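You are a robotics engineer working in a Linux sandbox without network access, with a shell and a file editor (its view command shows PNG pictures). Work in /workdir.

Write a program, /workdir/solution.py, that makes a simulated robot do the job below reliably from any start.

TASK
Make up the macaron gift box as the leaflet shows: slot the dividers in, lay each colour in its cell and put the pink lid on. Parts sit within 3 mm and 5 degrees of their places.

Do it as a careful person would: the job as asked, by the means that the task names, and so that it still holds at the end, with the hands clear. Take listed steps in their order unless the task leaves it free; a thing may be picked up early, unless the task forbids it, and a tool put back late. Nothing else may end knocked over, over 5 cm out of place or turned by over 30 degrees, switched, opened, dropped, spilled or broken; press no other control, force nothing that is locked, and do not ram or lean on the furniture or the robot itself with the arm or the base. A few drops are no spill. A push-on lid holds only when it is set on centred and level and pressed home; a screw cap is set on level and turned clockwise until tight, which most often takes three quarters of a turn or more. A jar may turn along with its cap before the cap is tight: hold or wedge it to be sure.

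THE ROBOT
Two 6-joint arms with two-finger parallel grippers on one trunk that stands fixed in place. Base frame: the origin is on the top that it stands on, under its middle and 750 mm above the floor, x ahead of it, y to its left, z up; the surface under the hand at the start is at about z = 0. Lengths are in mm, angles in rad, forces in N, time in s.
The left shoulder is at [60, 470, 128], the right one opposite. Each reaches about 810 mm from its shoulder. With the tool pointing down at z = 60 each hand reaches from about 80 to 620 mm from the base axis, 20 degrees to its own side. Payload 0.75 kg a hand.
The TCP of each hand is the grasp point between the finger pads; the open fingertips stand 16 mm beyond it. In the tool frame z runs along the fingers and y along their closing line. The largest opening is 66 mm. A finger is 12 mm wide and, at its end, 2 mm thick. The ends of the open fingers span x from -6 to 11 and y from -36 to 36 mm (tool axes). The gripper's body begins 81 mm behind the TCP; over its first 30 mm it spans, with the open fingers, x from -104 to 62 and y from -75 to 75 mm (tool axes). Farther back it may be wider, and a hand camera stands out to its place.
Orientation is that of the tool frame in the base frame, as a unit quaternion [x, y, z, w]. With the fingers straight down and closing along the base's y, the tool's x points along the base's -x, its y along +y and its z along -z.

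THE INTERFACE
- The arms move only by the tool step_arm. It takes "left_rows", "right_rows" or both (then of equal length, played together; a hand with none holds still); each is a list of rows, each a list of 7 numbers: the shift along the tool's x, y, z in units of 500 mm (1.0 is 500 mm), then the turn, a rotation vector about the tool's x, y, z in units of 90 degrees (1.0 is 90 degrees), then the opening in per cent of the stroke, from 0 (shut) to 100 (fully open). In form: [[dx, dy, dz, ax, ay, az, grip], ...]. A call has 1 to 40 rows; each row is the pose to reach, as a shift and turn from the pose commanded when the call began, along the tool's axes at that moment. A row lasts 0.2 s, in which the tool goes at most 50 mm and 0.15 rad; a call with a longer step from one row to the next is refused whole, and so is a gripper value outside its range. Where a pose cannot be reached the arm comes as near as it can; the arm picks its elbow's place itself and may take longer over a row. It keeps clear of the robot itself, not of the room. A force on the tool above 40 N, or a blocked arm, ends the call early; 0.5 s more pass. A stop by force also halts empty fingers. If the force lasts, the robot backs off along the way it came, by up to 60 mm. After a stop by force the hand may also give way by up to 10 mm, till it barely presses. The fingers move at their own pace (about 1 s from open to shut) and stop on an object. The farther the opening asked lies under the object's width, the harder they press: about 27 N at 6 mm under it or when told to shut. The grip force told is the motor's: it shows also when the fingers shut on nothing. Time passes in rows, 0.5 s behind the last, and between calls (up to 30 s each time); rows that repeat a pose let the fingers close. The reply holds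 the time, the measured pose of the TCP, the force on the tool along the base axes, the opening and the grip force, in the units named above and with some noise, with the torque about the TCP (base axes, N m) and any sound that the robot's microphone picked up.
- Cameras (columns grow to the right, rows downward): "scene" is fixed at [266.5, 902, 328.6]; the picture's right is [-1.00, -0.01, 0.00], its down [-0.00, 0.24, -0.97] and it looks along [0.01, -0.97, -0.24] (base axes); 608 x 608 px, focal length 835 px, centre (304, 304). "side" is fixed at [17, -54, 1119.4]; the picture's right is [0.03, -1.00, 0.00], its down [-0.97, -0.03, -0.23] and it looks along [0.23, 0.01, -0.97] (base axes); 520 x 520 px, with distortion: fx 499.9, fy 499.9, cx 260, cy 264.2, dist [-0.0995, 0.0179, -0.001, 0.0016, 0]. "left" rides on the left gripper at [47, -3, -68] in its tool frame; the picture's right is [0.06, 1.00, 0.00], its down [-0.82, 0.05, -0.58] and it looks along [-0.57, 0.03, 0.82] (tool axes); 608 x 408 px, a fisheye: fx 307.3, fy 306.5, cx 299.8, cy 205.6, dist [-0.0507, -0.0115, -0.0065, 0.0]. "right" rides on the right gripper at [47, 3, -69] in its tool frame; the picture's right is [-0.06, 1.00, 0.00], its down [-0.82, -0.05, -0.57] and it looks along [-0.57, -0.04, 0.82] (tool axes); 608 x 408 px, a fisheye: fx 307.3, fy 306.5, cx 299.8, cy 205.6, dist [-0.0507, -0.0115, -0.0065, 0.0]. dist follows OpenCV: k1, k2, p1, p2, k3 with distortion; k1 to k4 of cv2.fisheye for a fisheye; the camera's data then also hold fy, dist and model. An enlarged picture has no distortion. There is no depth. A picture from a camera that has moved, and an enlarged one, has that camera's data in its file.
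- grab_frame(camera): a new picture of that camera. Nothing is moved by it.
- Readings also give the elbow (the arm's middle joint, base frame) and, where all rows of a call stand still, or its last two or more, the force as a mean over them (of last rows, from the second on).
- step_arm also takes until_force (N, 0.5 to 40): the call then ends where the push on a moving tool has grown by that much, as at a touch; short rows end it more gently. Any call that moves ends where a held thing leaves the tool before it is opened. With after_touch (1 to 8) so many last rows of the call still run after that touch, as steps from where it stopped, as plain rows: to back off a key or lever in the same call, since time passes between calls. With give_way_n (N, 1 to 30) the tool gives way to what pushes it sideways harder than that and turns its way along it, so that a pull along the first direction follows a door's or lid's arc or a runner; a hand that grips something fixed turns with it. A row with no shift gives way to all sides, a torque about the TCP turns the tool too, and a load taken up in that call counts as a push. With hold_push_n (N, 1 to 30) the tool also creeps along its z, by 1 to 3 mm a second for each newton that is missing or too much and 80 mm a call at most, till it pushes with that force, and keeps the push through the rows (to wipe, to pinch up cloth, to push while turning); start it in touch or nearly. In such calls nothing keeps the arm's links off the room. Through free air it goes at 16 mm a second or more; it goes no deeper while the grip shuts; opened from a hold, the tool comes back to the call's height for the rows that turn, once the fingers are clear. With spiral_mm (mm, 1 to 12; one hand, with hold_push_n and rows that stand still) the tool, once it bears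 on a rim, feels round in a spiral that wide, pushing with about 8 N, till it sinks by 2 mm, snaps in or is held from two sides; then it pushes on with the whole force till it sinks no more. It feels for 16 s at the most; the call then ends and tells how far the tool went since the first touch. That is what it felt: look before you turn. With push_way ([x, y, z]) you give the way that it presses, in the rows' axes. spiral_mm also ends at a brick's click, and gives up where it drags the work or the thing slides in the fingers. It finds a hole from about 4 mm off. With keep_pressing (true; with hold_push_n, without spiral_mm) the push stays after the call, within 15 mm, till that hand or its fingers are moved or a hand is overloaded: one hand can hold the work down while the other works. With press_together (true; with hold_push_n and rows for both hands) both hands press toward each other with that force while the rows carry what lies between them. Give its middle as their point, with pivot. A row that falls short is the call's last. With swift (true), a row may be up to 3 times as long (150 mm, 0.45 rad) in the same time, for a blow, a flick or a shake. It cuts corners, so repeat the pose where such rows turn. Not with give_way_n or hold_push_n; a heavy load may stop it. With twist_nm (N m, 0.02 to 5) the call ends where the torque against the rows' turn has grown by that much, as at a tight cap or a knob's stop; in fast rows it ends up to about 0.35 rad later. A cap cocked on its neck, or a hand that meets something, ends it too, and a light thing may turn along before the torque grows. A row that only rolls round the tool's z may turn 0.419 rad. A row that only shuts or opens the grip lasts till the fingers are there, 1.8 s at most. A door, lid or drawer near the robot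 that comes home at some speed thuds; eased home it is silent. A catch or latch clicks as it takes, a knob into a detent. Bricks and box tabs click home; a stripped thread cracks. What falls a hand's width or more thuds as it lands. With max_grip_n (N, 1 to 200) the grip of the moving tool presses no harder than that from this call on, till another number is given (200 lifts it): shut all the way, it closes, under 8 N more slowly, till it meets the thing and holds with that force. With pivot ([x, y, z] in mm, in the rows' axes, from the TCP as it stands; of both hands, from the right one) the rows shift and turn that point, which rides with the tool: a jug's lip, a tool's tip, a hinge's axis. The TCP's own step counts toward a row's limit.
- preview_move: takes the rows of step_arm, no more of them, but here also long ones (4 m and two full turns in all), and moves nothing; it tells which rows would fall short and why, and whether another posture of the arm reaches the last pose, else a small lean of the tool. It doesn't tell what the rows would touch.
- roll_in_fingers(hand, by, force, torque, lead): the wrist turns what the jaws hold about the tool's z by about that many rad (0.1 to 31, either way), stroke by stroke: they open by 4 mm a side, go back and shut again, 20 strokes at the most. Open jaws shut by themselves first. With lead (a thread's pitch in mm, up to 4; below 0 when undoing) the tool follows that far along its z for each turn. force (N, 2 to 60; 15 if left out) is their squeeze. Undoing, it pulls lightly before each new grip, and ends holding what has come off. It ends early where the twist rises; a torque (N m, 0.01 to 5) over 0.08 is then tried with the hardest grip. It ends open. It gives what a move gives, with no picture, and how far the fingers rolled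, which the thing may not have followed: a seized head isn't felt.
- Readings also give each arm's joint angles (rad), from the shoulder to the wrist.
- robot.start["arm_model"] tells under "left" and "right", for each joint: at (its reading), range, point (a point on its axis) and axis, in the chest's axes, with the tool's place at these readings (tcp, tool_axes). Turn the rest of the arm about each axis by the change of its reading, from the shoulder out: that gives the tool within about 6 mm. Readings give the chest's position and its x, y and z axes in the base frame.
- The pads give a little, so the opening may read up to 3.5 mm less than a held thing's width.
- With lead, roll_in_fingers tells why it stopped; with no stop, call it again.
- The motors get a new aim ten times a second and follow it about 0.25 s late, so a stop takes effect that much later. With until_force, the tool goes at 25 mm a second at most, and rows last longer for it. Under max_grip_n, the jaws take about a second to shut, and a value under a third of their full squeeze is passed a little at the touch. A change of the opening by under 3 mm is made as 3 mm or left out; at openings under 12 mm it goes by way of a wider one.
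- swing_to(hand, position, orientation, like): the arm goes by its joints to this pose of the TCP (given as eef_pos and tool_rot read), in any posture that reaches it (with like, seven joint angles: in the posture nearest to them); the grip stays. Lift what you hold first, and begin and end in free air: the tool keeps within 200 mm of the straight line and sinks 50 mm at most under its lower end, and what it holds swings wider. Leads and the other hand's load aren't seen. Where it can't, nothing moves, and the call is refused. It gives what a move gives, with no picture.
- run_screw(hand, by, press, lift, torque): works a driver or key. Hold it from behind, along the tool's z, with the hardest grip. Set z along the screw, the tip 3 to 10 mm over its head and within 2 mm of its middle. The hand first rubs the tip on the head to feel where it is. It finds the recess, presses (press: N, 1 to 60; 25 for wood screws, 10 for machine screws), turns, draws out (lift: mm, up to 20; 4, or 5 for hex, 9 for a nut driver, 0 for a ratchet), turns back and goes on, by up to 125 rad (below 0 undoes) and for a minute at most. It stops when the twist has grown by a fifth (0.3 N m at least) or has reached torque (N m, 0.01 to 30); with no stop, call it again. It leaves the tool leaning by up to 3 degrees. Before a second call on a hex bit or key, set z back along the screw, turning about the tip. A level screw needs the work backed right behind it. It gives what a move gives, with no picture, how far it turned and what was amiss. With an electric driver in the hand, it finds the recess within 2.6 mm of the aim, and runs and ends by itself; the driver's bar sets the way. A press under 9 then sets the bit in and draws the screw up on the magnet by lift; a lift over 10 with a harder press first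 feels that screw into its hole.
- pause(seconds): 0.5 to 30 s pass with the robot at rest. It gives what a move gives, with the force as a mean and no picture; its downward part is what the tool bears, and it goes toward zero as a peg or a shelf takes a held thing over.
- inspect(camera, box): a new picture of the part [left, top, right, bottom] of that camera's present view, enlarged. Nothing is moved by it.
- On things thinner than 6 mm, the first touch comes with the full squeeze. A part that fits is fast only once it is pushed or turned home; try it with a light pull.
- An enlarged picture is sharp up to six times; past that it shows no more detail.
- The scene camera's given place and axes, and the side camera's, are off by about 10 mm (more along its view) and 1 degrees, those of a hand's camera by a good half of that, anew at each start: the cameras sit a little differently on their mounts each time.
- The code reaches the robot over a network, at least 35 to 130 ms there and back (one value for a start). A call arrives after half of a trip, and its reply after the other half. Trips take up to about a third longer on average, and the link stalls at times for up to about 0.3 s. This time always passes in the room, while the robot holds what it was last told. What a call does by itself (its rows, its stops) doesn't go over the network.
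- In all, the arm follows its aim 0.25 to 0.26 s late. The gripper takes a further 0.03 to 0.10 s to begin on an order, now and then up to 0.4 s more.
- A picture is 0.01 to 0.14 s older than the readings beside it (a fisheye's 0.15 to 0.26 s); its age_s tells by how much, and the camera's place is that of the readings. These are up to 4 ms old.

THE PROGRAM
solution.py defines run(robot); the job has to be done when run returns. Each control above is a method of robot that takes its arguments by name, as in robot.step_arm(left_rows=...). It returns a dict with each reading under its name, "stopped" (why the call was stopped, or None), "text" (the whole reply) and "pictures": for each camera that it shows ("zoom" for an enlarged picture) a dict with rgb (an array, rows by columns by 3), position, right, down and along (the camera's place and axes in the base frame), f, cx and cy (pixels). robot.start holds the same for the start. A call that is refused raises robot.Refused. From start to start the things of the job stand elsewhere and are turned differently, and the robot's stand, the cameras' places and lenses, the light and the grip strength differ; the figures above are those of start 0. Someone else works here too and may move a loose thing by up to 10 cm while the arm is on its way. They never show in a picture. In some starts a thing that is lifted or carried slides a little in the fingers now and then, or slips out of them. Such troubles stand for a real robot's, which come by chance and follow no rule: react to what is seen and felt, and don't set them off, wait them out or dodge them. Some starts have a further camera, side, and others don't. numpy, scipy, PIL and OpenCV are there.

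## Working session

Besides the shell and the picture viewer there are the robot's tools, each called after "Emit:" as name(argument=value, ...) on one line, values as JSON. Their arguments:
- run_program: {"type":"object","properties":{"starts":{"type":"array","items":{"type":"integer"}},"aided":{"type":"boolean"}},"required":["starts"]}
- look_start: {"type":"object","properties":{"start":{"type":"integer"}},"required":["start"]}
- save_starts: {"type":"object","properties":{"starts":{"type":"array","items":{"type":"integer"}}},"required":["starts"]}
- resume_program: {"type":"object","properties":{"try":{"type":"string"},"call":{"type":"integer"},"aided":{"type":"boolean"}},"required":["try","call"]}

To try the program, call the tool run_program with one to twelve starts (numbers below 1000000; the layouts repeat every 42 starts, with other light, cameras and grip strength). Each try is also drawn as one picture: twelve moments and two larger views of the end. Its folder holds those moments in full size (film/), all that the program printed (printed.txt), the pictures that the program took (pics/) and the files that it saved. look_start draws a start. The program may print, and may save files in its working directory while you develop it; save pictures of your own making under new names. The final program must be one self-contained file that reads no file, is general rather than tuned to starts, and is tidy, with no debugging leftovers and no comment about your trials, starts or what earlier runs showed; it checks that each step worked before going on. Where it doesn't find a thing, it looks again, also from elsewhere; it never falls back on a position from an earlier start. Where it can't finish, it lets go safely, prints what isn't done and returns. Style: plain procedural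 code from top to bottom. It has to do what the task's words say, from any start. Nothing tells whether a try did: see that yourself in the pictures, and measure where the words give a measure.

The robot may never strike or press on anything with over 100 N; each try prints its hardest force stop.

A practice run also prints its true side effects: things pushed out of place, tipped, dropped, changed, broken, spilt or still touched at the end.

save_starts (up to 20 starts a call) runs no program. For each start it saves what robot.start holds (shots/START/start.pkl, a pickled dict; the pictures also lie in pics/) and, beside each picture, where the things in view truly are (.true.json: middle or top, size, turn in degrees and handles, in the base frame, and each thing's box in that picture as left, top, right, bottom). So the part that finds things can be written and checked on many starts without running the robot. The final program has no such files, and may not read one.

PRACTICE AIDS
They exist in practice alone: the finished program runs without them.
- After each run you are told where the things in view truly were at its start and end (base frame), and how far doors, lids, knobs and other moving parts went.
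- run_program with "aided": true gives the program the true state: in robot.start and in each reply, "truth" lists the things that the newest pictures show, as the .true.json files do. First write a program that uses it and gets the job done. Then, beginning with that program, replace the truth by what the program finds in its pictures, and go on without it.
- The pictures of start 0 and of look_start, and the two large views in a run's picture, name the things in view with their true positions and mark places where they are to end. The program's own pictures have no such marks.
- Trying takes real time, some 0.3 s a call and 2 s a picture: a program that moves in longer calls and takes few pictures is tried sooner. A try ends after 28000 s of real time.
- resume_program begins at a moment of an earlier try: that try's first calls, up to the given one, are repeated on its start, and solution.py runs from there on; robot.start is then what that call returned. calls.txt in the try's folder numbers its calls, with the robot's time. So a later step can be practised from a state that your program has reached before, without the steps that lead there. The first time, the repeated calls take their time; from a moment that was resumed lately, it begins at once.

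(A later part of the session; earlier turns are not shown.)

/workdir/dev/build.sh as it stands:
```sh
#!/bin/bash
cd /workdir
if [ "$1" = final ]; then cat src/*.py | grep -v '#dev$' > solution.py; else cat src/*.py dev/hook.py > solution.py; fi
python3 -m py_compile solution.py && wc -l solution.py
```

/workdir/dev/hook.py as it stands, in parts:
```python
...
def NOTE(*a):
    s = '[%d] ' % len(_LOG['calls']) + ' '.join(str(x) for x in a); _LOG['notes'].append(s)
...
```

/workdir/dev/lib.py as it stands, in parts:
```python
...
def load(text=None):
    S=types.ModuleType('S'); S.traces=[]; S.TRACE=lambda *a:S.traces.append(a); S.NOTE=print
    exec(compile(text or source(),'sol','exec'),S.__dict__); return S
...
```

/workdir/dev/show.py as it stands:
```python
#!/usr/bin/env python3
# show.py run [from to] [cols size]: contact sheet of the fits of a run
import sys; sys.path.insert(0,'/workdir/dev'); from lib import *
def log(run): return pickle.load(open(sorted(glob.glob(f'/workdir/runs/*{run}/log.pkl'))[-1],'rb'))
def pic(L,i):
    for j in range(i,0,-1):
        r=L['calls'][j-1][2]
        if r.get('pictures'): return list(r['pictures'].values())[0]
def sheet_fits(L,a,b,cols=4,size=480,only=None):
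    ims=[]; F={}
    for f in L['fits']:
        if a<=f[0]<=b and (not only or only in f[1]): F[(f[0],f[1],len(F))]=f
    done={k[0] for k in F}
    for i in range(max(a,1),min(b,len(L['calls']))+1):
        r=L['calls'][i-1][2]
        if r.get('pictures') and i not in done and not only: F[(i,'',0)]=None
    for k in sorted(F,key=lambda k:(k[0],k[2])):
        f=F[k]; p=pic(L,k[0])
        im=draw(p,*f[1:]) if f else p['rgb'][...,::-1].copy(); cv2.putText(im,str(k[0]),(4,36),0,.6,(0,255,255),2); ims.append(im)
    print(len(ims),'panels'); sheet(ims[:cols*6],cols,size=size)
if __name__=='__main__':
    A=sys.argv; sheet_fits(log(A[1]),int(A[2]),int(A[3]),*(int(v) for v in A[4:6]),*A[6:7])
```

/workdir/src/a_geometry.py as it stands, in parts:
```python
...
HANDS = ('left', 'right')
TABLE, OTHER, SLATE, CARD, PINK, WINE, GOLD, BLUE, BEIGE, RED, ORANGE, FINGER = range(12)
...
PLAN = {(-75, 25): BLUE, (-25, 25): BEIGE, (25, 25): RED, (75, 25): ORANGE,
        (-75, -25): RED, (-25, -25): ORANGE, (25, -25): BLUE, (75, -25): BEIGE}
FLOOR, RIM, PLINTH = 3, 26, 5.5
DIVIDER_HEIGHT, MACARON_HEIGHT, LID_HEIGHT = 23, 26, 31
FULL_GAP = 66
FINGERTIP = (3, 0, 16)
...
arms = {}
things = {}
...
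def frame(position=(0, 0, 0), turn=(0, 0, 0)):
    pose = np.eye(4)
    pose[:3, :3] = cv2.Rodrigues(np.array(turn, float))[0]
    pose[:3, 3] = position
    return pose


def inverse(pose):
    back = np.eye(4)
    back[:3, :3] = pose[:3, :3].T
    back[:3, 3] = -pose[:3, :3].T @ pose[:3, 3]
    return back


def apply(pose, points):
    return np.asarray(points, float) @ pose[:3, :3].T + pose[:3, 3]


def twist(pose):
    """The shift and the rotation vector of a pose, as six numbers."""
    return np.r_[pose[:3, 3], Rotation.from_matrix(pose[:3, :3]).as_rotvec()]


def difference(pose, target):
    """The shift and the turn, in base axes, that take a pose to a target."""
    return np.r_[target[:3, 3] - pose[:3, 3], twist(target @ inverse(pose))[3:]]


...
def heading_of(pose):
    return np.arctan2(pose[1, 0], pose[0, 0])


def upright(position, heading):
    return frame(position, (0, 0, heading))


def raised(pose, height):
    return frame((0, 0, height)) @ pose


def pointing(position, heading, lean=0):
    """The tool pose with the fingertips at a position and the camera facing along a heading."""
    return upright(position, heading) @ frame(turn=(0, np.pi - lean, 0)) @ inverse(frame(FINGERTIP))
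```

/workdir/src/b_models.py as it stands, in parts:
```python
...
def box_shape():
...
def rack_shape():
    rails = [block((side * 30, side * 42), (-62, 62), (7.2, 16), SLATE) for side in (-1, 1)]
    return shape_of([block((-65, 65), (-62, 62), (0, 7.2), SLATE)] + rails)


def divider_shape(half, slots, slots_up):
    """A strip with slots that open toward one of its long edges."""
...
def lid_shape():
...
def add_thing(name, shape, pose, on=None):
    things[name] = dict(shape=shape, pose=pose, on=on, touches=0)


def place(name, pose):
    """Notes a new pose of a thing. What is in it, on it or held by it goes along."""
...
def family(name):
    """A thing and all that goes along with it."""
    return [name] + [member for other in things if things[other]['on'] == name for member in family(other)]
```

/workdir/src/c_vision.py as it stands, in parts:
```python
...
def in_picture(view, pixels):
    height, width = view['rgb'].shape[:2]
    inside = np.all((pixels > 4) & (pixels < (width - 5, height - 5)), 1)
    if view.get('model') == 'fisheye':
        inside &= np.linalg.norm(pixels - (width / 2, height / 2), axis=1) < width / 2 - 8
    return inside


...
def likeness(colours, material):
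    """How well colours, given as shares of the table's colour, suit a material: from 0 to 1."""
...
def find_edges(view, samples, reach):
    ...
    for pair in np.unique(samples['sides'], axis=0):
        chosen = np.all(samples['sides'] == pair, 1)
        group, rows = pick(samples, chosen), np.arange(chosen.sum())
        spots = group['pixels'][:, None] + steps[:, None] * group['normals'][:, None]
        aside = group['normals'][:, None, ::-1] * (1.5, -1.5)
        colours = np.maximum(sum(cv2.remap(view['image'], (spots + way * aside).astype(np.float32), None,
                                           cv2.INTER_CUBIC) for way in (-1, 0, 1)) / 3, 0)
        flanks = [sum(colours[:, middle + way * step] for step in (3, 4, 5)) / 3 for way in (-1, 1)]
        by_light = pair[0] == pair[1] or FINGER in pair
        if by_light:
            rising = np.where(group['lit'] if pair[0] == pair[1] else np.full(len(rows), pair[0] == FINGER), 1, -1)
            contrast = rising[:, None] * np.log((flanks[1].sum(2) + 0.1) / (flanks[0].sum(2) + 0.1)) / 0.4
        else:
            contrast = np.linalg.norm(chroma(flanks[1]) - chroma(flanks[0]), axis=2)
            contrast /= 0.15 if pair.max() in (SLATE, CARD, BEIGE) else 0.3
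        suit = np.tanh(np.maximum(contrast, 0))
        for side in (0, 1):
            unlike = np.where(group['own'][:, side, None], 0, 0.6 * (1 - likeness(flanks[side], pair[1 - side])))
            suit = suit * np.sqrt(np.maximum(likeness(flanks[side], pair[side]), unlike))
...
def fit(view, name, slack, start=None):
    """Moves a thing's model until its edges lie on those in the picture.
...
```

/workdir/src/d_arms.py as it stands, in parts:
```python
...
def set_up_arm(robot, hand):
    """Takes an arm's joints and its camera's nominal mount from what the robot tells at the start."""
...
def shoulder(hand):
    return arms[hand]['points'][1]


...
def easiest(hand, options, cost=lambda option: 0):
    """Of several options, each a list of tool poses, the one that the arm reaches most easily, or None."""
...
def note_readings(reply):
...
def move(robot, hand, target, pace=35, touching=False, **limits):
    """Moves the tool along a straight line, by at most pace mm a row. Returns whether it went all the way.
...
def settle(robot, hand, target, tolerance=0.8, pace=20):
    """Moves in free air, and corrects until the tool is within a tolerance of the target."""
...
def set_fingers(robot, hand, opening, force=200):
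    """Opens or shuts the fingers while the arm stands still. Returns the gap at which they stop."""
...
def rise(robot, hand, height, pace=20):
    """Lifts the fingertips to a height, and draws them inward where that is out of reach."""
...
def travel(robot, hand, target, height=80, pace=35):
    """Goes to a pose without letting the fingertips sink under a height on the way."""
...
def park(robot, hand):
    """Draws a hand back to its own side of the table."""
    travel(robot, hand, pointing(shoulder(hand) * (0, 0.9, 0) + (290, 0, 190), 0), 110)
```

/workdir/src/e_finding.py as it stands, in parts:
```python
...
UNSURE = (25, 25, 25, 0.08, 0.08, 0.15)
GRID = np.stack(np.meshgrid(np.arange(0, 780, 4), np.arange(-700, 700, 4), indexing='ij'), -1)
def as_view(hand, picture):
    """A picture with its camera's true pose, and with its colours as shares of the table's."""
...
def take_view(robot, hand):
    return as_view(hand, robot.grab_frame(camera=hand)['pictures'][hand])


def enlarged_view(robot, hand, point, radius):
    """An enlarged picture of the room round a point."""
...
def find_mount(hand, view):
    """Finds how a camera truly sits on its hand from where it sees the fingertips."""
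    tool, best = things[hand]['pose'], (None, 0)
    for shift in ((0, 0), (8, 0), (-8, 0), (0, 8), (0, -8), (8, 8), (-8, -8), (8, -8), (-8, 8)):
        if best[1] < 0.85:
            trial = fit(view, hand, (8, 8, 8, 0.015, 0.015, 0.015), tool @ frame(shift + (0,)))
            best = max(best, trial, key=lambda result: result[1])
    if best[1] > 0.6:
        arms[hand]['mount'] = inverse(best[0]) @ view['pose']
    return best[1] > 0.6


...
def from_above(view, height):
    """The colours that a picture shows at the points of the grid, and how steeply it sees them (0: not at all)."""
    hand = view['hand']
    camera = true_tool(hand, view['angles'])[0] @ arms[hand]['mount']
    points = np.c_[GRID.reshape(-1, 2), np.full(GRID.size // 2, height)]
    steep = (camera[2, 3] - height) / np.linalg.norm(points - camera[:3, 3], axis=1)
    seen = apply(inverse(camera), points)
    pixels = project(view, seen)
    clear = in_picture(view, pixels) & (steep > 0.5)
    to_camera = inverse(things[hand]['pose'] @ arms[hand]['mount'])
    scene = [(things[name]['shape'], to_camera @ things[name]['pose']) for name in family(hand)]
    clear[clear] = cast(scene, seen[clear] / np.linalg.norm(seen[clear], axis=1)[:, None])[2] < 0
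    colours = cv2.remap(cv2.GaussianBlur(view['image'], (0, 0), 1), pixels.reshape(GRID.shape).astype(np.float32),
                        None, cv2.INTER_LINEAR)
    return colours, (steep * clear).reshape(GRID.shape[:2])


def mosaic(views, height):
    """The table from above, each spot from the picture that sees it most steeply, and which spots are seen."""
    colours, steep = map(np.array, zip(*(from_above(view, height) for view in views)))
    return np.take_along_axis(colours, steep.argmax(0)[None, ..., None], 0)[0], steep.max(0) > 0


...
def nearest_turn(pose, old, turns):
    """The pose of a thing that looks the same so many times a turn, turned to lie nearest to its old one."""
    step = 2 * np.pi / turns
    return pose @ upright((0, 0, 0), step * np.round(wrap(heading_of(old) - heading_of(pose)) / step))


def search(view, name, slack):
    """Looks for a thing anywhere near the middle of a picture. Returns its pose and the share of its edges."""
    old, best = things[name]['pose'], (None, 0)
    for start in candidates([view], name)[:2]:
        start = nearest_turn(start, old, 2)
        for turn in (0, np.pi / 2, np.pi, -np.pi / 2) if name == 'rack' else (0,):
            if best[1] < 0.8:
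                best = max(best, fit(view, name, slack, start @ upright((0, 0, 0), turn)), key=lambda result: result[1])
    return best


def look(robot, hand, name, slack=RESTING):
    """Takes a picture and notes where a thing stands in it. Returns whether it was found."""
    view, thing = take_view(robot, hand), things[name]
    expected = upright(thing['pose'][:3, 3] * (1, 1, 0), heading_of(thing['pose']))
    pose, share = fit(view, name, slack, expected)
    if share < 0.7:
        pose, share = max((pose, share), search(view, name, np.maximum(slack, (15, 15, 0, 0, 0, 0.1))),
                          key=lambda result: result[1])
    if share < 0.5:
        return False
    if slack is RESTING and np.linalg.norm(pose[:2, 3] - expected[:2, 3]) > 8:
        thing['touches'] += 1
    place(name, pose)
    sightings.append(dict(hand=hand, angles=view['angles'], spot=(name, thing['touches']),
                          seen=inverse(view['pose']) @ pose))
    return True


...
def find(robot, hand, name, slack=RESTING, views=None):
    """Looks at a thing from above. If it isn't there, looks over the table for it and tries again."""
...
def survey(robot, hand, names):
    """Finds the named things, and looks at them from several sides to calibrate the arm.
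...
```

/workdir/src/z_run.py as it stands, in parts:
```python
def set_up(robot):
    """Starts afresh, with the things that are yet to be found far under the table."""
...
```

View /workdir/tmp/a.png

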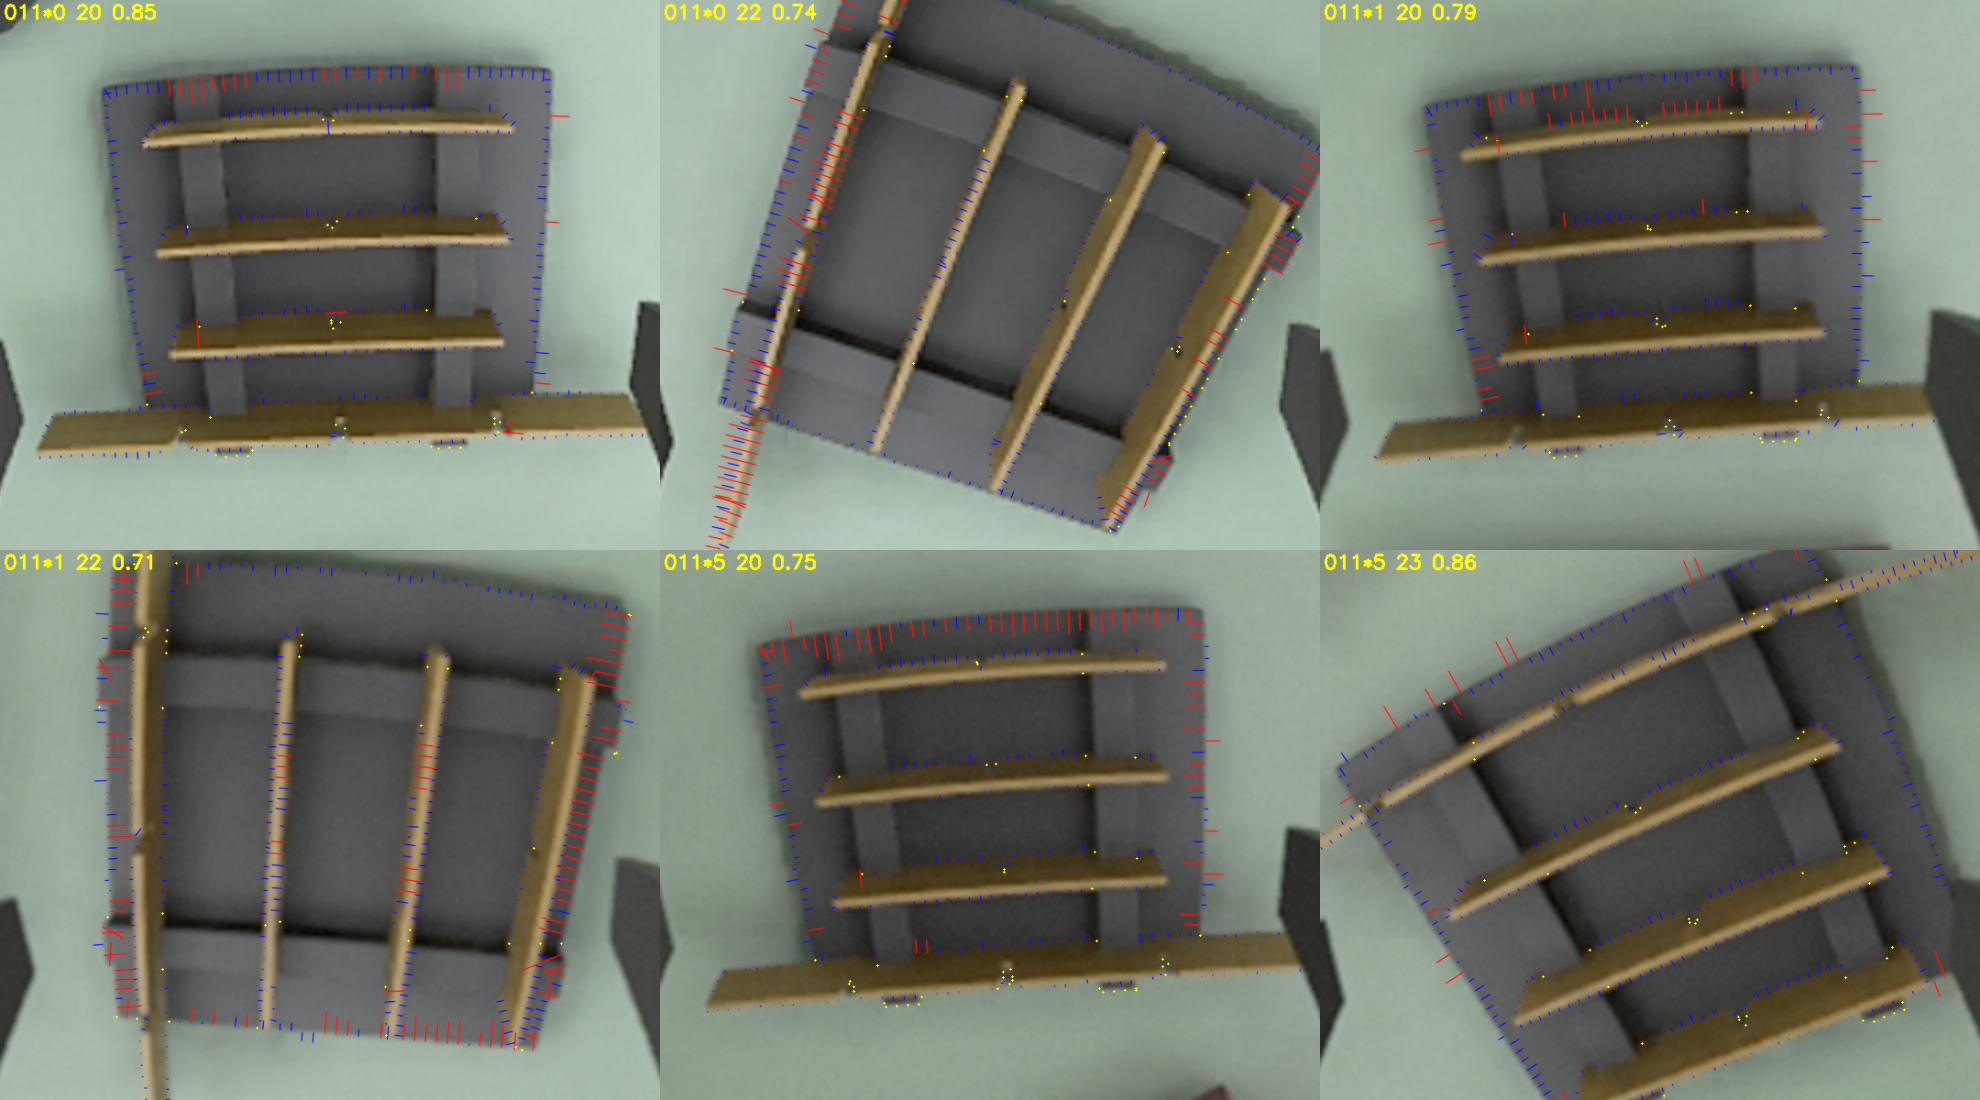

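```bash
cd /workdir && python3 - <<'E'
import re
def sub(f,a,b):
    s=open(f).read(); assert s.count(a)==1,(f,a,s.count(a)); open(f,'w').write(s.replace(a,b))
sub('src/c_vision.py',"by_light = pair[0] == pair[1] or FINGER in pair","by_light = pair[0] == pair[1] or FINGER in pair or set(pair) == {TABLE, SLATE}")
sub('src/c_vision.py',"np.full(len(rows), pair[0] == FINGER)","np.full(len(rows), pair[0] > pair[1])")
sub('src/e_finding.py',"if best[1] < 0.85:","if best[1] < 0.8:")
sub('src/e_finding.py',"clear = in_picture(view, pixels) & (steep > 0.5)\n","""clear = in_picture(view, pixels) & (steep > 0.5)
    for foot in ((0, 0, 0), shoulder('left'), shoulder('right')):
        clear &= np.linalg.norm((points - foot)[:, :2], axis=1) > 100
""")
sub('src/e_finding.py',"""            if best[1] < 0.8:
                best = max(best, fit(view, name, slack, start @ upright((0, 0, 0), turn)), key=lambda result: result[1])
""","""            best = max(best, fit(view, name, slack, start @ upright((0, 0, 0), turn)), key=lambda result: result[1])
        if best[1] > 0.75:
            break
""")
sub('src/e_finding.py',"    if share < 0.7:\n","    if share < 0.7 or name == 'rack' and slack is UNSURE:\n")
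E
cat > tmp/r2.py <<'E'
import sys; sys.path.insert(0,'/workdir/dev'); from show import *
def restore(S,L):
    class R: start=L['start']
    S.set_up(R); S.arms.update(L['arms']); return S
def view_at(S,L,k):
    n,a,r,th=L['calls'][k-1]; hand=a['camera']; p=list(r['pictures'].values())[0]
    for j in range(k,0,-1):
        if 'left_eef_pos' in L['calls'][j-1][2]: S.note_readings(L['calls'][j-1][2]); break
    return S.as_view(hand,p)
if __name__=='__main__':
  for run in ('011*0','011*1','011*5','011*7'):
    L=log(run); S=restore(load(),L)
    S.place('rack',L['things']['rack'][0])
    for k in sorted({f[0] for f in L['fits'] if f[1]=='rack' and f[5]>.4}):
        v=view_at(S,L,k); p,s=S.fit(v,'rack',S.UNSURE); S.place('rack',p); print(run,k,round(s,2),p[:3,3],np.degrees(S.twist(p)[3:]),end=' | ')
        print('flip %.2f'%S.fit(v,'rack',S.UNSURE,p@S.upright((0,0,0),np.pi))[1])
        for n in S.family('rack')[1:]:
            q,s=S.fit(v,n,(3,1.5,.5,.06,.005,.02)); t=S.twist(S.inverse(S.things[n]['pose'])@q); print('     ',n,round(s,2),t[:3],np.degrees(t[3:]))
E
python3 tmp/r2.py
```

```text
011*0 20 0.92 [ 233.24 -329.28    1.49] [ -0.45   0.34 -86.55] | flip 0.71
      long divider 0.97 [-0.45 -0.1   0.07] [-0.23 -0.06 -0.05]
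      short divider 1 0.95 [ 0.05 -0.09 -0.05] [-0.43 -0.    0.  ]
      short divider 2 0.95 [-0.13 -0.01 -0.11] [-0.17 -0.01 -0.06]
      short divider 3 0.98 [-0.04 -0.2  -0.09] [-0.5   0.    0.02]
011*0 22 0.74 [ 233.65 -329.25    1.92] [  0.5    0.14 -86.6 ] | flip 0.63
      long divider 0.93 [-1.64  1.76  0.05] [4.08 0.01 0.02]
      short divider 1 0.98 [-0.78 -0.56  0.02] [-1.31  0.01 -0.04]
      short divider 2 0.99 [-0.53  0.04 -0.05] [ 0.23 -0.01  0.06]
      short divider 3 1.0 [-0.39 -0.04 -0.13] [ 0.27 -0.01  0.06]
011*1 20 0.91 [ 263.03 -357.07    0.23] [ -0.48   0.58 -79.69] | flip 0.71
      long divider 0.96 [-0.14  0.09  0.01] [ 0.22  0.02 -0.  ]
      short divider 1 0.95 [-0.02 -0.23 -0.12] [-1.14 -0.    0.02]
      short divider 2 0.95 [-0.07 -0.29 -0.06] [-0.87  0.   -0.03]
      short divider 3 0.9 [-0.19 -0.4  -0.13] [-1.07  0.01 -0.01]
011*1 22 0.82 [ 263.33 -357.16    1.35] [ -0.09   0.01 -79.95] | flip 0.66
      long divider 0.94 [-0.81 -0.04 -0.01] [-0.43 -0.06 -0.07]
      short divider 1 1.0 [-1.05  0.62  0.03] [ 0.82  0.01 -0.02]
      short divider 2 0.92 [-0.81 -0.55  0.04] [-0.57  0.01  0.07]
      short divider 3 0.97 [-0.25  0.05 -0.06] [0.82 0.01 0.14]
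011*5 20 0.87 [ 192.93 -256.05    0.63] [  -0.25    0.72 -109.65] | flip 0.69
      long divider 0.94 [-0.65 -0.12  0.13] [-0.08 -0.07 -0.08]
      short divider 1 0.95 [-0.06 -0.05  0.  ] [-0.46  0.02 -0.01]
      short divider 2 0.97 [ 0.02 -0.27 -0.06] [-0.73 -0.01 -0.02]
      short divider 3 0.97 [-0.2  -0.36 -0.07] [-0.88 -0.   -0.01]
011*5 23 0.87 [ 192.87 -256.03    0.77] [   0.42   -0.26 -109.72] | flip 0.75
      long divider 0.98 [-0.47 -0.58  0.07] [-1.5   0.02 -0.01]
      short divider 1 0.97 [-0.13  0.03 -0.03] [ 0.04 -0.01 -0.  ]
      short divider 2 1.0 [-0.01  0.11  0.02] [ 0.43 -0.02  0.02]
      short divider 3 0.97 [-0.03  0.08 -0.01] [ 0.37 -0.01  0.04]
011*7 22 0.78 [ 285.14 -348.24    1.31] [ -0.16  -0.01 -69.71] | flip 0.62
      long divider 0.92 [ 0.13 -0.24 -0.01] [-0.72 -0.02  0.06]
      short divider 1 0.93 [ 0.11 -0.07 -0.02] [-0.65 -0.   -0.06]
      short divider 2 0.9 [-0.02 -0.44 -0.05] [-1.13  0.01 -0.15]
      short divider 3 0.98 [-0.07  1.87 -0.01] [4.82 0.   0.02]
011*7 24 0.81 [ 285.5  -348.71    1.63] [ -0.07  -0.11 -69.84] | flip 0.68
      long divider 0.92 [-0.3  -0.02 -0.01] [-0.33  0.01 -0.05]
      short divider 1 0.98 [-0.36  0.52  0.01] [ 0.78 -0.    0.  ]
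      short divider 2 0.96 [-1.4  -0.66  0.02] [-0.65 -0.   -0.09]
      short divider 3 0.98 [-0.06  0.1   0.04] [0.84 0.02 0.12]
```

```bash
cd /workdir && cat > src/f_handling.py <<'E'


# ---------------------------------------------------------------- taking and setting down

HALF_TURNS = (upright((0, 0, 0), 0), upright((0, 0, 0), np.pi))


def tool_for(hand, name, pose):
    """The tool pose that brings a held thing to a pose."""
    return pose @ inverse(things[name]['pose']) @ things[hand]['pose']


def hover(robot, hand, name, grip, sight):
    """Brings the open hand over a grip on a thing, and follows the thing until it is seen right there."""
    arms[hand]['opening'] = FULL_GAP
    for _ in range(3):
        target = things[name]['pose'] @ grip
        if not travel(robot, hand, raised(target, 55), 70) or not sight():
            return False
        if np.abs(difference(target, things[name]['pose'] @ grip) * (1, 1, 1, 100, 100, 100)).max() < 12:
            return True
    return False


def take(robot, hand, name, grip, opening, force, width):
    """Comes down to a grip on a thing and shuts the fingers. Returns whether they hold it."""
    target = things[name]['pose'] @ grip
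    arms[hand]['opening'] = opening
    if not settle(robot, hand, raised(target, 20), 1):
        return False
    move(robot, hand, target, 8)
    if abs(things[hand]['pose'][2, 3] - target[2, 3]) < 5:
        settle(robot, hand, target, 1.2, 8)
        gap = set_fingers(robot, hand, 0, force)
        NOTE('take', name, gap, twist(inverse(things[hand]['pose']) @ target)[:3])  #dev
        if width[0] < gap < width[1]:
            miss = twist(inverse(things[hand]['pose']) @ target) * (1, 0, 1, 0, 1, 0)
            place(name, things[hand]['pose'] @ frame(miss[:3], miss[3:]) @ inverse(grip))
            things[name].update(on=hand, touches=things[name]['touches'] + 1)
            return True
        set_fingers(robot, hand, opening)
    rise(robot, hand, 70)
    return False


def let_go(robot, hand, name, opening, on=None):
    """Opens the fingers a little and lifts them clear."""
    things[name]['on'] = on
    set_fingers(robot, hand, opening)
    rise(robot, hand, apply(things[hand]['pose'], FINGERTIP)[2] + 25, 10)
    arms[hand]['opening'] = FULL_GAP
    rise(robot, hand, 85)


def clearance(tool, other):
    """The room between two hands."""
    low, high = np.array((-135, -78, -200)), np.array((70, 78, -50))
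    points = np.stack(np.meshgrid(*np.linspace(low, high, 5).T), -1).reshape(-1, 3)
    points = apply(inverse(other) @ tool, np.r_[points, [(0, 36, 16), (0, -36, 16)]])
    return np.linalg.norm(points - np.clip(points, low, high), axis=1).min()


def post_watcher(robot, work):
    """Puts the left hand where it sees the box from a corner, clear of the right hand's working poses."""
    box = things['box']['pose']
    options = []
    for corner in (0.6, 0.85, np.pi - 0.85, np.pi - 0.6):
        for turn in HALF_TURNS:
            for distance in (240, 280, 320):
                aim = box @ turn @ upright((0, 0, 0), corner)
                options.append([pointing(apply(aim, (-distance, 0, 90)), heading_of(aim), 0.3)])

    def cost(option):
        room = min(clearance(option[0], tool) for tool in work)
        return max(0, 50 - room) + np.linalg.norm((option[0] - box)[:3, 3]) / 100

    choice = easiest('left', options, cost)
    arms['left']['opening'] = FULL_GAP
    return choice is not None and travel(robot, 'left', choice[0], 100)


def watch(robot, name, slack):
    """Lets the left camera measure where a thing is against the box. Returns the share of its edges found."""
    view = enlarged_view(robot, 'left', apply(things['box']['pose'], (0, 0, 25)), 130)
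    box, share = fit(view, 'box', (12, 12, 12, 0.03, 0.03, 0.04))
    if share < 0.5:
        return 0
    change = things['box']['pose'] @ inverse(box)
    place('left', change @ things['left']['pose'])
    pose, share = fit(dict(view, pose=change @ view['pose']), name, slack)
    NOTE('watch', name, round(share, 2), twist(inverse(things[name]['pose']) @ pose) * (1, 1, 1, 57.3, 57.3, 57.3), 'box', difference(things['box']['pose'], box)[:3])  #dev
    if share > 0.5:
        place(name, pose)
    return share


# ---------------------------------------------------------------- the box

def stretch(box):
    """How far the arms have to reach to fill a box that stands at a pose, or inf if it is too near the trunk."""
    cells = apply(box, [cell + (0,) for cell in PLAN])
    slots = apply(box, [(-50, 0, 0), (50, 0, 0)])
    if np.linalg.norm(cells[:, :2], axis=1).min() < 125:
        return np.inf
    return max(np.linalg.norm((cells - shoulder('left'))[:, :2], axis=1).max(),
               np.linalg.norm((slots - shoulder('right'))[:, :2], axis=1).max() + 25)


def free_room(views):
    """For each point of the grid, how far it is from the nearest thing other than the box."""
    colours, seen = mosaic(views, 13)
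    within = apply(inverse(things['box']['pose']), np.dstack([GRID, 0 * seen]))
    taken = seen & (likeness(colours, TABLE) < 0.2) & np.any(np.abs(within[..., :2]) > (130, 80), 2)
    taken = cv2.morphologyEx(taken.astype(np.uint8), cv2.MORPH_OPEN, np.ones((3, 3)))
    return 4 * cv2.distanceTransform(1 - taken, cv2.DIST_L2, 5)


def places_for_box(room):
    """Free places where both arms reach the box, the best first."""
    now = things['box']['pose']
    footprint = [(x, y, 0) for x in np.linspace(-106, 106, 9) for y in np.linspace(-56, 56, 5)]
    rated = []
    for x in range(190, 330, 10):
        for y in range(-60, 100, 10):
            for heading in np.arange(0, np.pi, np.pi / 12):
                pose = nearest_turn(upright((x, y, 0), heading), now, 2)
                free = room[tuple(((apply(pose, footprint)[:, :2] - GRID[0, 0]) / 4).round().astype(int).T)].min()
                if free > 10 and stretch(pose) < 555:
                    way = np.abs(difference(now, pose)) @ (0.01, 0.01, 0, 0, 0, 2)
                    rated.append((max(stretch(pose), 535) + max(0, 30 - free) + max(0, 225 - x) / 2 + way, pose))
    return [pose for _, pose in sorted(rated, key=lambda entry: entry[0])]


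def pinches(box):
    """Tool poses on the long walls of a box, beside the cells that are still empty."""
    empty = [cell for cell in PLAN if things.get(f'macaron {cell}', dict(on=None))['on'] != 'box']
    return [box @ pointing((x, 50.5 * np.sign(y), RIM - 13), heading) for x, y in empty for heading in (0, np.pi)]


def plan_box_move(room):
    """A hand, its grip on the box and a better place for the box, or None."""
    now = things['box']['pose']
    for goal in places_for_box(room)[:20:4]:
        for hand in sorted(HANDS, key=lambda hand: np.linalg.norm(now[:3, 3] - shoulder(hand))):
            options = [[raised(start, 55), raised(end, 55)] for turn in HALF_TURNS
                       for start, end in zip(pinches(now), pinches(goal @ turn))]
            choice = easiest(hand, options, lambda option: abs((inverse(now) @ option[0])[0, 3]) / 20)
            if choice is not None:
                grip = inverse(now) @ raised(choice[0], -55)
                return hand, grip, raised(choice[1], -55) @ inverse(grip)
    return None


def bring_box_within_reach(robot, room):
    """Carries the box by a wall to where both arms reach into it. Returns whether it stands there."""
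    for _ in range(3):
        if stretch(things['box']['pose']) < 562:
            return True
        plan = plan_box_move(room)
        if plan is None:
            return False
        hand, grip, goal = plan
        NOTE('box move', hand, things['box']['pose'][:3, 3], goal[:3, 3], np.degrees(heading_of(goal)).round(), stretch(goal))  #dev
        park(robot, HANDS[1 - HANDS.index(hand)])
        if (hover(robot, hand, 'box', grip, lambda: look(robot, hand, 'box'))
                and take(robot, hand, 'box', grip, 22, 200, (0.7, 5))):
            rise(robot, hand, 55, 10)
            move(robot, hand, tool_for(hand, 'box', raised(goal, 42)), 20)
            move(robot, hand, tool_for(hand, 'box', raised(goal, -1)), 8, touching=True)
            let_go(robot, hand, 'box', 22)
        if not find(robot, hand, 'box'):
            return False
    return stretch(things['box']['pose']) < 562


# ---------------------------------------------------------------- the dividers

SEATS = {'long divider': upright((0, 0, FLOOR), 0), 'short divider 1': upright((0, 0, FLOOR), np.pi / 2),
         'short divider 2': upright((50, 0, FLOOR), np.pi / 2), 'short divider 3': upright((-50, 0, FLOOR), np.pi / 2)}
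DIVIDER_GRIP = pointing((-22, 0, DIVIDER_HEIGHT - 11), 0)


def pitched(name, seat, inboard, height, rise):
    """A divider's pose with its near end so far from the wall and over the rim, and its far end higher."""
    half = things[name]['shape']['edges'][..., 0].max()
    corner = frame((inboard - half - 0.5, 0, RIM - FLOOR + height), (0, -rise / (2 * half), 0))
    return things['box']['pose'] @ seat @ corner @ frame((half, 0, 0))


def see_divider_in_rack(robot, name):
    if not look(robot, 'right', 'rack'):
        return False
    pose, share = fit(take_view(robot, 'right'), name, (3, 0.7, 0.5, 0.02, 0.005, 0.01))
    if share > 0.5:
        place(name, pose)
    return share > 0.5


def slot_in(robot, name):
    seats = [SEATS[name] @ turn for turn in HALF_TURNS]
    works = [[pitched(name, seat, 2.5, 30, 12) @ DIVIDER_GRIP] for seat in seats]
    work = easiest('right', works)
    seat = seats[work is works[1]]
    post_watcher(robot, work)
    grips = [[raised(things[name]['pose'] @ turn @ DIVIDER_GRIP, 55), work[0]] for turn in HALF_TURNS]
    place(name, things[name]['pose'] @ HALF_TURNS[easiest('right', grips) is grips[1]])
    if not hover(robot, 'right', name, DIVIDER_GRIP, lambda: see_divider_in_rack(robot, name)):
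        return False
    if not take(robot, 'right', name, DIVIDER_GRIP, 20, 200, (-1, 4)):
        return False
    rise(robot, 'right', 45, 8)
    half = things[name]['shape']['edges'][..., 0].max()
    travel(robot, 'right', tool_for('right', name, pitched(name, seat, 48.5 - half, 45, 12)))
    look(robot, 'right', 'box')
    pose, share = fit(take_view(robot, 'right'), name, (3, 0.5, 2, 0.01, 0.02, 0.015))
    NOTE('in hand', share, twist(inverse(things[name]['pose']) @ pose) * (1, 1, 1, 57.3, 57.3, 57.3))  #dev
    for _ in range(4):
        settle(robot, 'right', tool_for('right', name, pitched(name, seat, 2.5, 7, 12)))
        before = things['box']['pose']
        look(robot, 'right', 'box', (1.5, 1.5, 1, 0.005, 0.005, 0.01))
        NOTE('own', twist(inverse(before) @ things['box']['pose']) * (1, 1, 1, 57.3, 57.3, 57.3))  #dev
        watch(robot, name, (4, 0.5, 4, 0.005, 0.04, 0.003))
        miss = twist(inverse(pitched(name, seat, 2.5, 7, 12)) @ things[name]['pose'])
        NOTE('miss', miss * (1, 1, 1, 57.3, 57.3, 57.3))  #dev
        if np.abs(miss * (1, 1, 0.6, 0, 50, 100)).max() < 1:
            break
    for inboard, height, rise_ in ((2.5, -5, 12), (-1, -5, 12), (-2, -7, 0), (-1.5, -24, 0)):
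        move(robot, 'right', tool_for('right', name, pitched(name, seat, inboard, height, rise_)), 5, touching=True)
        NOTE('step', inboard, height, twist(inverse(pitched(name, seat, inboard, height, rise_)) @ things[name]['pose']) * (1, 1, 1, 57.3, 57.3, 57.3))  #dev
        enlarged_view(robot, 'left', apply(things['box']['pose'], (0, 0, 25)), 130)  #dev
    let_go(robot, 'right', name, 14)
    place(name, things['box']['pose'] @ seat)
    watch(robot, name, (1, 0.5, 4, 0.01, 0.04, 0.005))
    things[name]['on'] = 'box'
    look(robot, 'right', 'box')
    return True
E
cat > src/z_run.py <<'E'


def set_up(robot):
    """Starts afresh, with the things that are yet to be found far under the table."""
    for store in (arms, things, sightings):
        store.clear()
    for hand in HANDS:
        set_up_arm(robot, hand)
    unseen = frame((0, 0, -1000))
    add_thing('box', box_shape(), unseen)
    add_thing('lid', lid_shape(), unseen)
    add_thing('rack', rack_shape(), unseen)
    add_thing('long divider', divider_shape(98.5, [-50, 0, 50], True), unseen @ frame((0, 48, 8)), 'rack')
    for number in (1, 2, 3):
        add_thing(f'short divider {number}', divider_shape(48.5, [0], False), unseen @ frame((0, 48 - 32 * number, 8)), 'rack')


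def run(robot):
    set_up(robot)
    park(robot, 'left')
    views = survey(robot, 'right', ['box', 'rack', 'lid'])
    park(robot, 'right')
    views += survey(robot, 'left', ['box'])
    room = free_room(views)
    print(bring_box_within_reach(robot, room))
    for name in SEATS:
        if not slot_in(robot, name):
            print('failed', name)
            break
    park(robot, 'left')
    park(robot, 'right')
E
dev/build.sh
```

```text
1194 solution.py
```

Emit:
run_program(starts=[0,1])

```text
start 0: the program ran to its end; ended at 429 s after 251 calls; force stops 0; side effects: none; picture: runs/012_start0/film.png
truly, at the start (base frame, mm): gift box middle [252.0, -35.0, 13.0], turned 130.0 degrees; long divider middle [288.0, -325.0, 20.0], turned -86.0 degrees; short divider middle [192.0, -332.0, 20.0], turned -86.0 degrees; short divider middle [224.0, -330.0, 20.0], turned -86.0 degrees; short divider middle [256.0, -327.0, 20.0], turned -86.0 degrees; red macaron middle [297.0, 273.0, 17.0], turned -67.0 degrees; orange macaron middle [393.0, 236.0, 17.0], turned -30.0 degrees; blue macaron middle [201.0, 311.0, 17.0], turned 7.0 degrees; beige macaron middle [259.0, 177.0, 17.0], turned 44.0 degrees; blue macaron middle [326.0, 206.0, 17.0], turned -56.0 degrees; beige macaron middle [268.0, 340.0, 17.0], turned -19.0 degrees; red macaron middle [364.0, 303.0, 17.0], turned 18.0 degrees; orange macaron middle [230.0, 244.0, 17.0], turned 55.0 degrees; gift box lid middle [478.0, -359.0, 26.0], turned 115.0 degrees; square tray middle [297.0, 273.0, 6.0], turned -67.0 degrees; black macaron middle [335.0, 369.0, 17.0], turned -67.0 degrees
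truly, at the end (base frame, mm): gift box middle [232.0, -9.0, 13.0], turned -164.0 degrees; long divider middle [237.0, 0.0, 16.0], turned 15.0 degrees; short divider middle [183.0, -22.0, 22.0], turned -74.0 degrees; short divider middle [271.0, 2.0, 25.0], turned -74.0 degrees; short divider middle [221.0, -2.0, 20.0], turned -74.0 degrees; red macaron middle [297.0, 273.0, 17.0], turned -67.0 degrees; orange macaron middle [393.0, 236.0, 17.0], turned -30.0 degrees; blue macaron middle [201.0, 311.0, 17.0], turned 7.0 degrees; beige macaron middle [259.0, 177.0, 17.0], turned 44.0 degrees; blue macaron middle [326.0, 206.0, 17.0], turned -56.0 degrees; beige macaron middle [268.0, 340.0, 17.0], turned -19.0 degrees; red macaron middle [364.0, 303.0, 17.0], turned 18.0 degrees; orange macaron middle [230.0, 244.0, 17.0], turned 55.0 degrees; gift box lid middle [478.0, -359.0, 26.0], turned 115.0 degrees; black macaron middle [335.0, 369.0, 17.0], turned -67.0 degrees; divider rack middle [239.0, -329.0, 8.0], turned -86.0 degrees
True

start 1: the program ran to its end; ended at 449 s after 268 calls; force stops 0; side effects: none; picture: runs/012_start1/film.png
truly, at the start (base frame, mm): gift box middle [445.0, -43.0, 13.0], turned 111.0 degrees; long divider middle [316.0, -350.0, 20.0], turned -80.0 degrees; short divider middle [221.0, -367.0, 20.0], turned -80.0 degrees; short divider middle [253.0, -362.0, 20.0], turned -80.0 degrees; short divider middle [284.0, -356.0, 20.0], turned -80.0 degrees; red macaron middle [303.0, 245.0, 17.0], turned -95.0 degrees; orange macaron middle [370.0, 167.0, 17.0], turned -58.0 degrees; blue macaron middle [237.0, 324.0, 17.0], turned -21.0 degrees; beige macaron middle [225.0, 178.0, 17.0], turned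 16.0 degrees; blue macaron middle [298.0, 173.0, 17.0], turned -84.0 degrees; beige macaron middle [309.0, 318.0, 17.0], turned -47.0 degrees; red macaron middle [376.0, 240.0, 17.0], turned -10.0 degrees; orange macaron middle [231.0, 251.0, 17.0], turned 27.0 degrees; gift box lid middle [450.0, -351.0, 26.0], turned -80.0 degrees; square tray middle [303.0, 245.0, 6.0], turned -95.0 degrees; black macaron middle [382.0, 312.0, 17.0], turned -95.0 degrees
truly, at the end (base frame, mm): gift box middle [234.0, -16.0, 13.0], turned -164.0 degrees; long divider middle [228.0, 4.0, 5.0], turned 17.0 degrees; short divider middle [285.0, 0.0, 37.0], turned -74.0 degrees; short divider middle [186.0, -30.0, 17.0], turned -74.0 degrees; short divider middle [168.0, 33.0, 12.0], turned 15.0 degrees; red macaron middle [303.0, 245.0, 17.0], turned -95.0 degrees; orange macaron middle [370.0, 167.0, 17.0], turned -58.0 degrees; blue macaron middle [237.0, 324.0, 17.0], turned -21.0 degrees; beige macaron middle [225.0, 178.0, 17.0], turned 16.0 degrees; blue macaron middle [298.0, 173.0, 17.0], turned -84.0 degrees; beige macaron middle [309.0, 318.0, 17.0], turned -47.0 degrees; red macaron middle [376.0, 240.0, 17.0], turned -10.0 degrees; orange macaron middle [231.0, 251.0, 17.0], turned 27.0 degrees; gift box lid middle [450.0, -351.0, 26.0], turned -80.0 degrees; divider rack middle [269.0, -359.0, 8.0], turned -79.0 degrees; black macaron middle [382.0, 312.0, 17.0], turned -95.0 degrees
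True
```

```bash
cd /workdir; cat runs/012_start0/notes.txt | tail -n +11; python3 dev/show.py 012_start0 72 112 4 480
```

```text
[74] take long divider 0.8 [-0.86  0.63  0.15]
[79] in hand 0.7133333333333334 [ 0.28 -0.28  0.5  -0.67  0.49 -0.24]
[85] own [-0.77 -1.18 -0.03  0.11  0.19 -0.04]
[86] watch long divider 0.99 [-0.56 -0.24 -0.   -0.07 -0.04 -0.04] box [ 0.4   2.16 -1.17]
[86] miss [-1.28 -2.05  1.59 -0.33  0.35  0.2 ]
[90] own [ 0.03  1.61  0.13 -0.01 -0.2  -0.09]
[91] watch long divider 0.99 [ 0.32 -1.06 -0.07 -0.13  0.13 -0.22] box [ 0.75  0.47 -1.4 ]
[91] miss [-0.34  0.83  0.41 -0.39  0.23 -0.07]
[92] step 2.5 -5 [-0.87 -0.61  4.54 -0.74  0.53 -0.14]
[94] step -1 -5 [-2.32 -0.75  5.68 -0.62  0.39 -0.07]
[96] step -2 -7 [-2.98  0.4   5.35 -0.72  0.63 -0.09]
[98] step -1.5 -24 [-2.96 -1.13 14.29 -1.28  0.91 -0.13]
[104] watch long divider 0.8 [-1.69  0.48 10.92 -0.29  6.96  0.22] box [ 1.22  1.08 -1.31]
[118] take short divider 1 1.1 [-0.62 -1.32 -1.78]
[123] in hand 0.7373737373737373 [-0.76 -0.22 -0.56 -0.22 -0.03 -0.23]
[129] own [-2.    0.96 -2.24 -0.25 -1.17 -0.2 ]
[130] watch short divider 1 0.93 [-3.9  -0.59  1.62 -0.02 -0.32  0.2 ] box [-0.86  0.31 -4.17]
[130] miss [-5.95 -3.79  3.28  0.96 -0.35  0.05]
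[134] own [ 0.57 -0.38 -0.05 -0.15  0.09  0.07]
[135] watch short divider 1 0.95 [-0.51 -0.42 -0.   -0.    0.15  0.16] box [-1.46  0.5  -4.12]
[135] miss [-0.99 -0.15 -0.1  -0.25  0.11  0.28]
[136] step 2.5 -5 [ 0.9   0.04  2.47 -0.06 -0.19  0.3 ]
[138] step -1 -5 [ 0.28 -1.29  0.48  0.22  0.02 -0.03]
[140] step -2 -7 [ 1.14 -3.11  6.81 -0.24 -0.48 -0.13]
[142] step -1.5 -24 [ 4.73 -2.68 12.57 -0.97 -1.4   0.07]
[148] watch short divider 1 0 [-0. -0.  0.  0.  0.  0.] box [-0.68 -2.77 -4.23]
[162] take short divider 2 0.8 [ 0.13 -0.69 -0.19]
[167] in hand 0.6421052631578947 [-0.69 -0.19 -0.46 -0.14  0.32 -0.25]
[173] own [ 0.2   0.04 -0.12 -0.02  0.25  0.01]
[174] watch short divider 2 0.98 [-0.82  0.01  0.64 -0.03 -0.03 -0.04] box [ 2.65  0.28 -2.18]
[174] miss [-0.3   0.19  2.14 -0.26 -0.02 -0.  ]
[180] own [-0.08  0.12 -0.47 -0.    0.05  0.01]
[181] watch short divider 2 1.0 [-0.4  -0.02 -0.64 -0.03  0.08 -0.02] box [ 2.75  0.42 -1.56]
[181] miss [-0.77  0.53 -0.82  0.06  0.38  0.02]
[182] step 2.5 -5 [ 1.01 -1.48  2.   -0.14 -0.34 -0.17]
[184] step -1 -5 [-0.34 -0.29 -4.16 -0.06 -0.03  0.03]
[186] step -2 -7 [-0.74 -2.39  2.57 -0.52 -0.2  -0.3 ]
[188] step -1.5 -24 [ 3.22 -5.41 19.13 -1.55 -1.48 -0.1 ]
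[194] watch short divider 2 0 [-0. -0.  0.  0. -0. -0.] box [ 6.55  2.73 -1.74]
[209] take short divider 3 0.8 [-0.38  0.93 -0.37]
[214] in hand 0.75 [ 1.31 -0.2  -1.3  -0.17  1.06 -0.21]
[220] own [-0.9   0.03 -0.12  0.09 -0.23 -0.09]
[221] watch short divider 3 1.0 [ 1.35  0.52 -1.35 -0.02  1.   -0.15] box [ 2.1   2.28 -1.  ]
[221] miss [ 0.13  0.49 -2.12  0.27  1.41 -0.21]
[226] own [ 0.18  0.05 -0.12  0.03  0.02  0.02]
[227] watch short divider 3 1.0 [-0.81  0.32 -0.36 -0.01  0.01 -0.07] box [ 2.    2.15 -0.85]
[227] miss [-1.11  0.32 -0.2  -0.17  0.07  0.02]
[232] own [ 0.   -0.07  0.05 -0.03  0.01 -0.01]
[233] watch short divider 3 1.0 [ 0.77 -0.03 -0.   -0.02 -0.02  0.05] box [ 1.85  2.21 -0.99]
[233] miss [ 0.17 -0.26  0.89 -0.18 -0.14 -0.06]
[234] step 2.5 -5 [ 1.14  0.34  2.99 -0.05 -0.55 -0.16]
[236] step -1 -5 [ 1.19  0.62 -0.05  0.   -0.23 -0.15]
[238] step -2 -7 [-0.55  1.76  1.61 -0.05 -0.05 -0.02]
[240] step -1.5 -24 [ 0.33 -0.39  8.01 -0.21 -0.54  0.15]
[246] watch short divider 3 0 [-0. -0.  0. -0.  0. -0.] box [ 1.87  0.84 -0.92]
[251] cpu 86
19 panels
```

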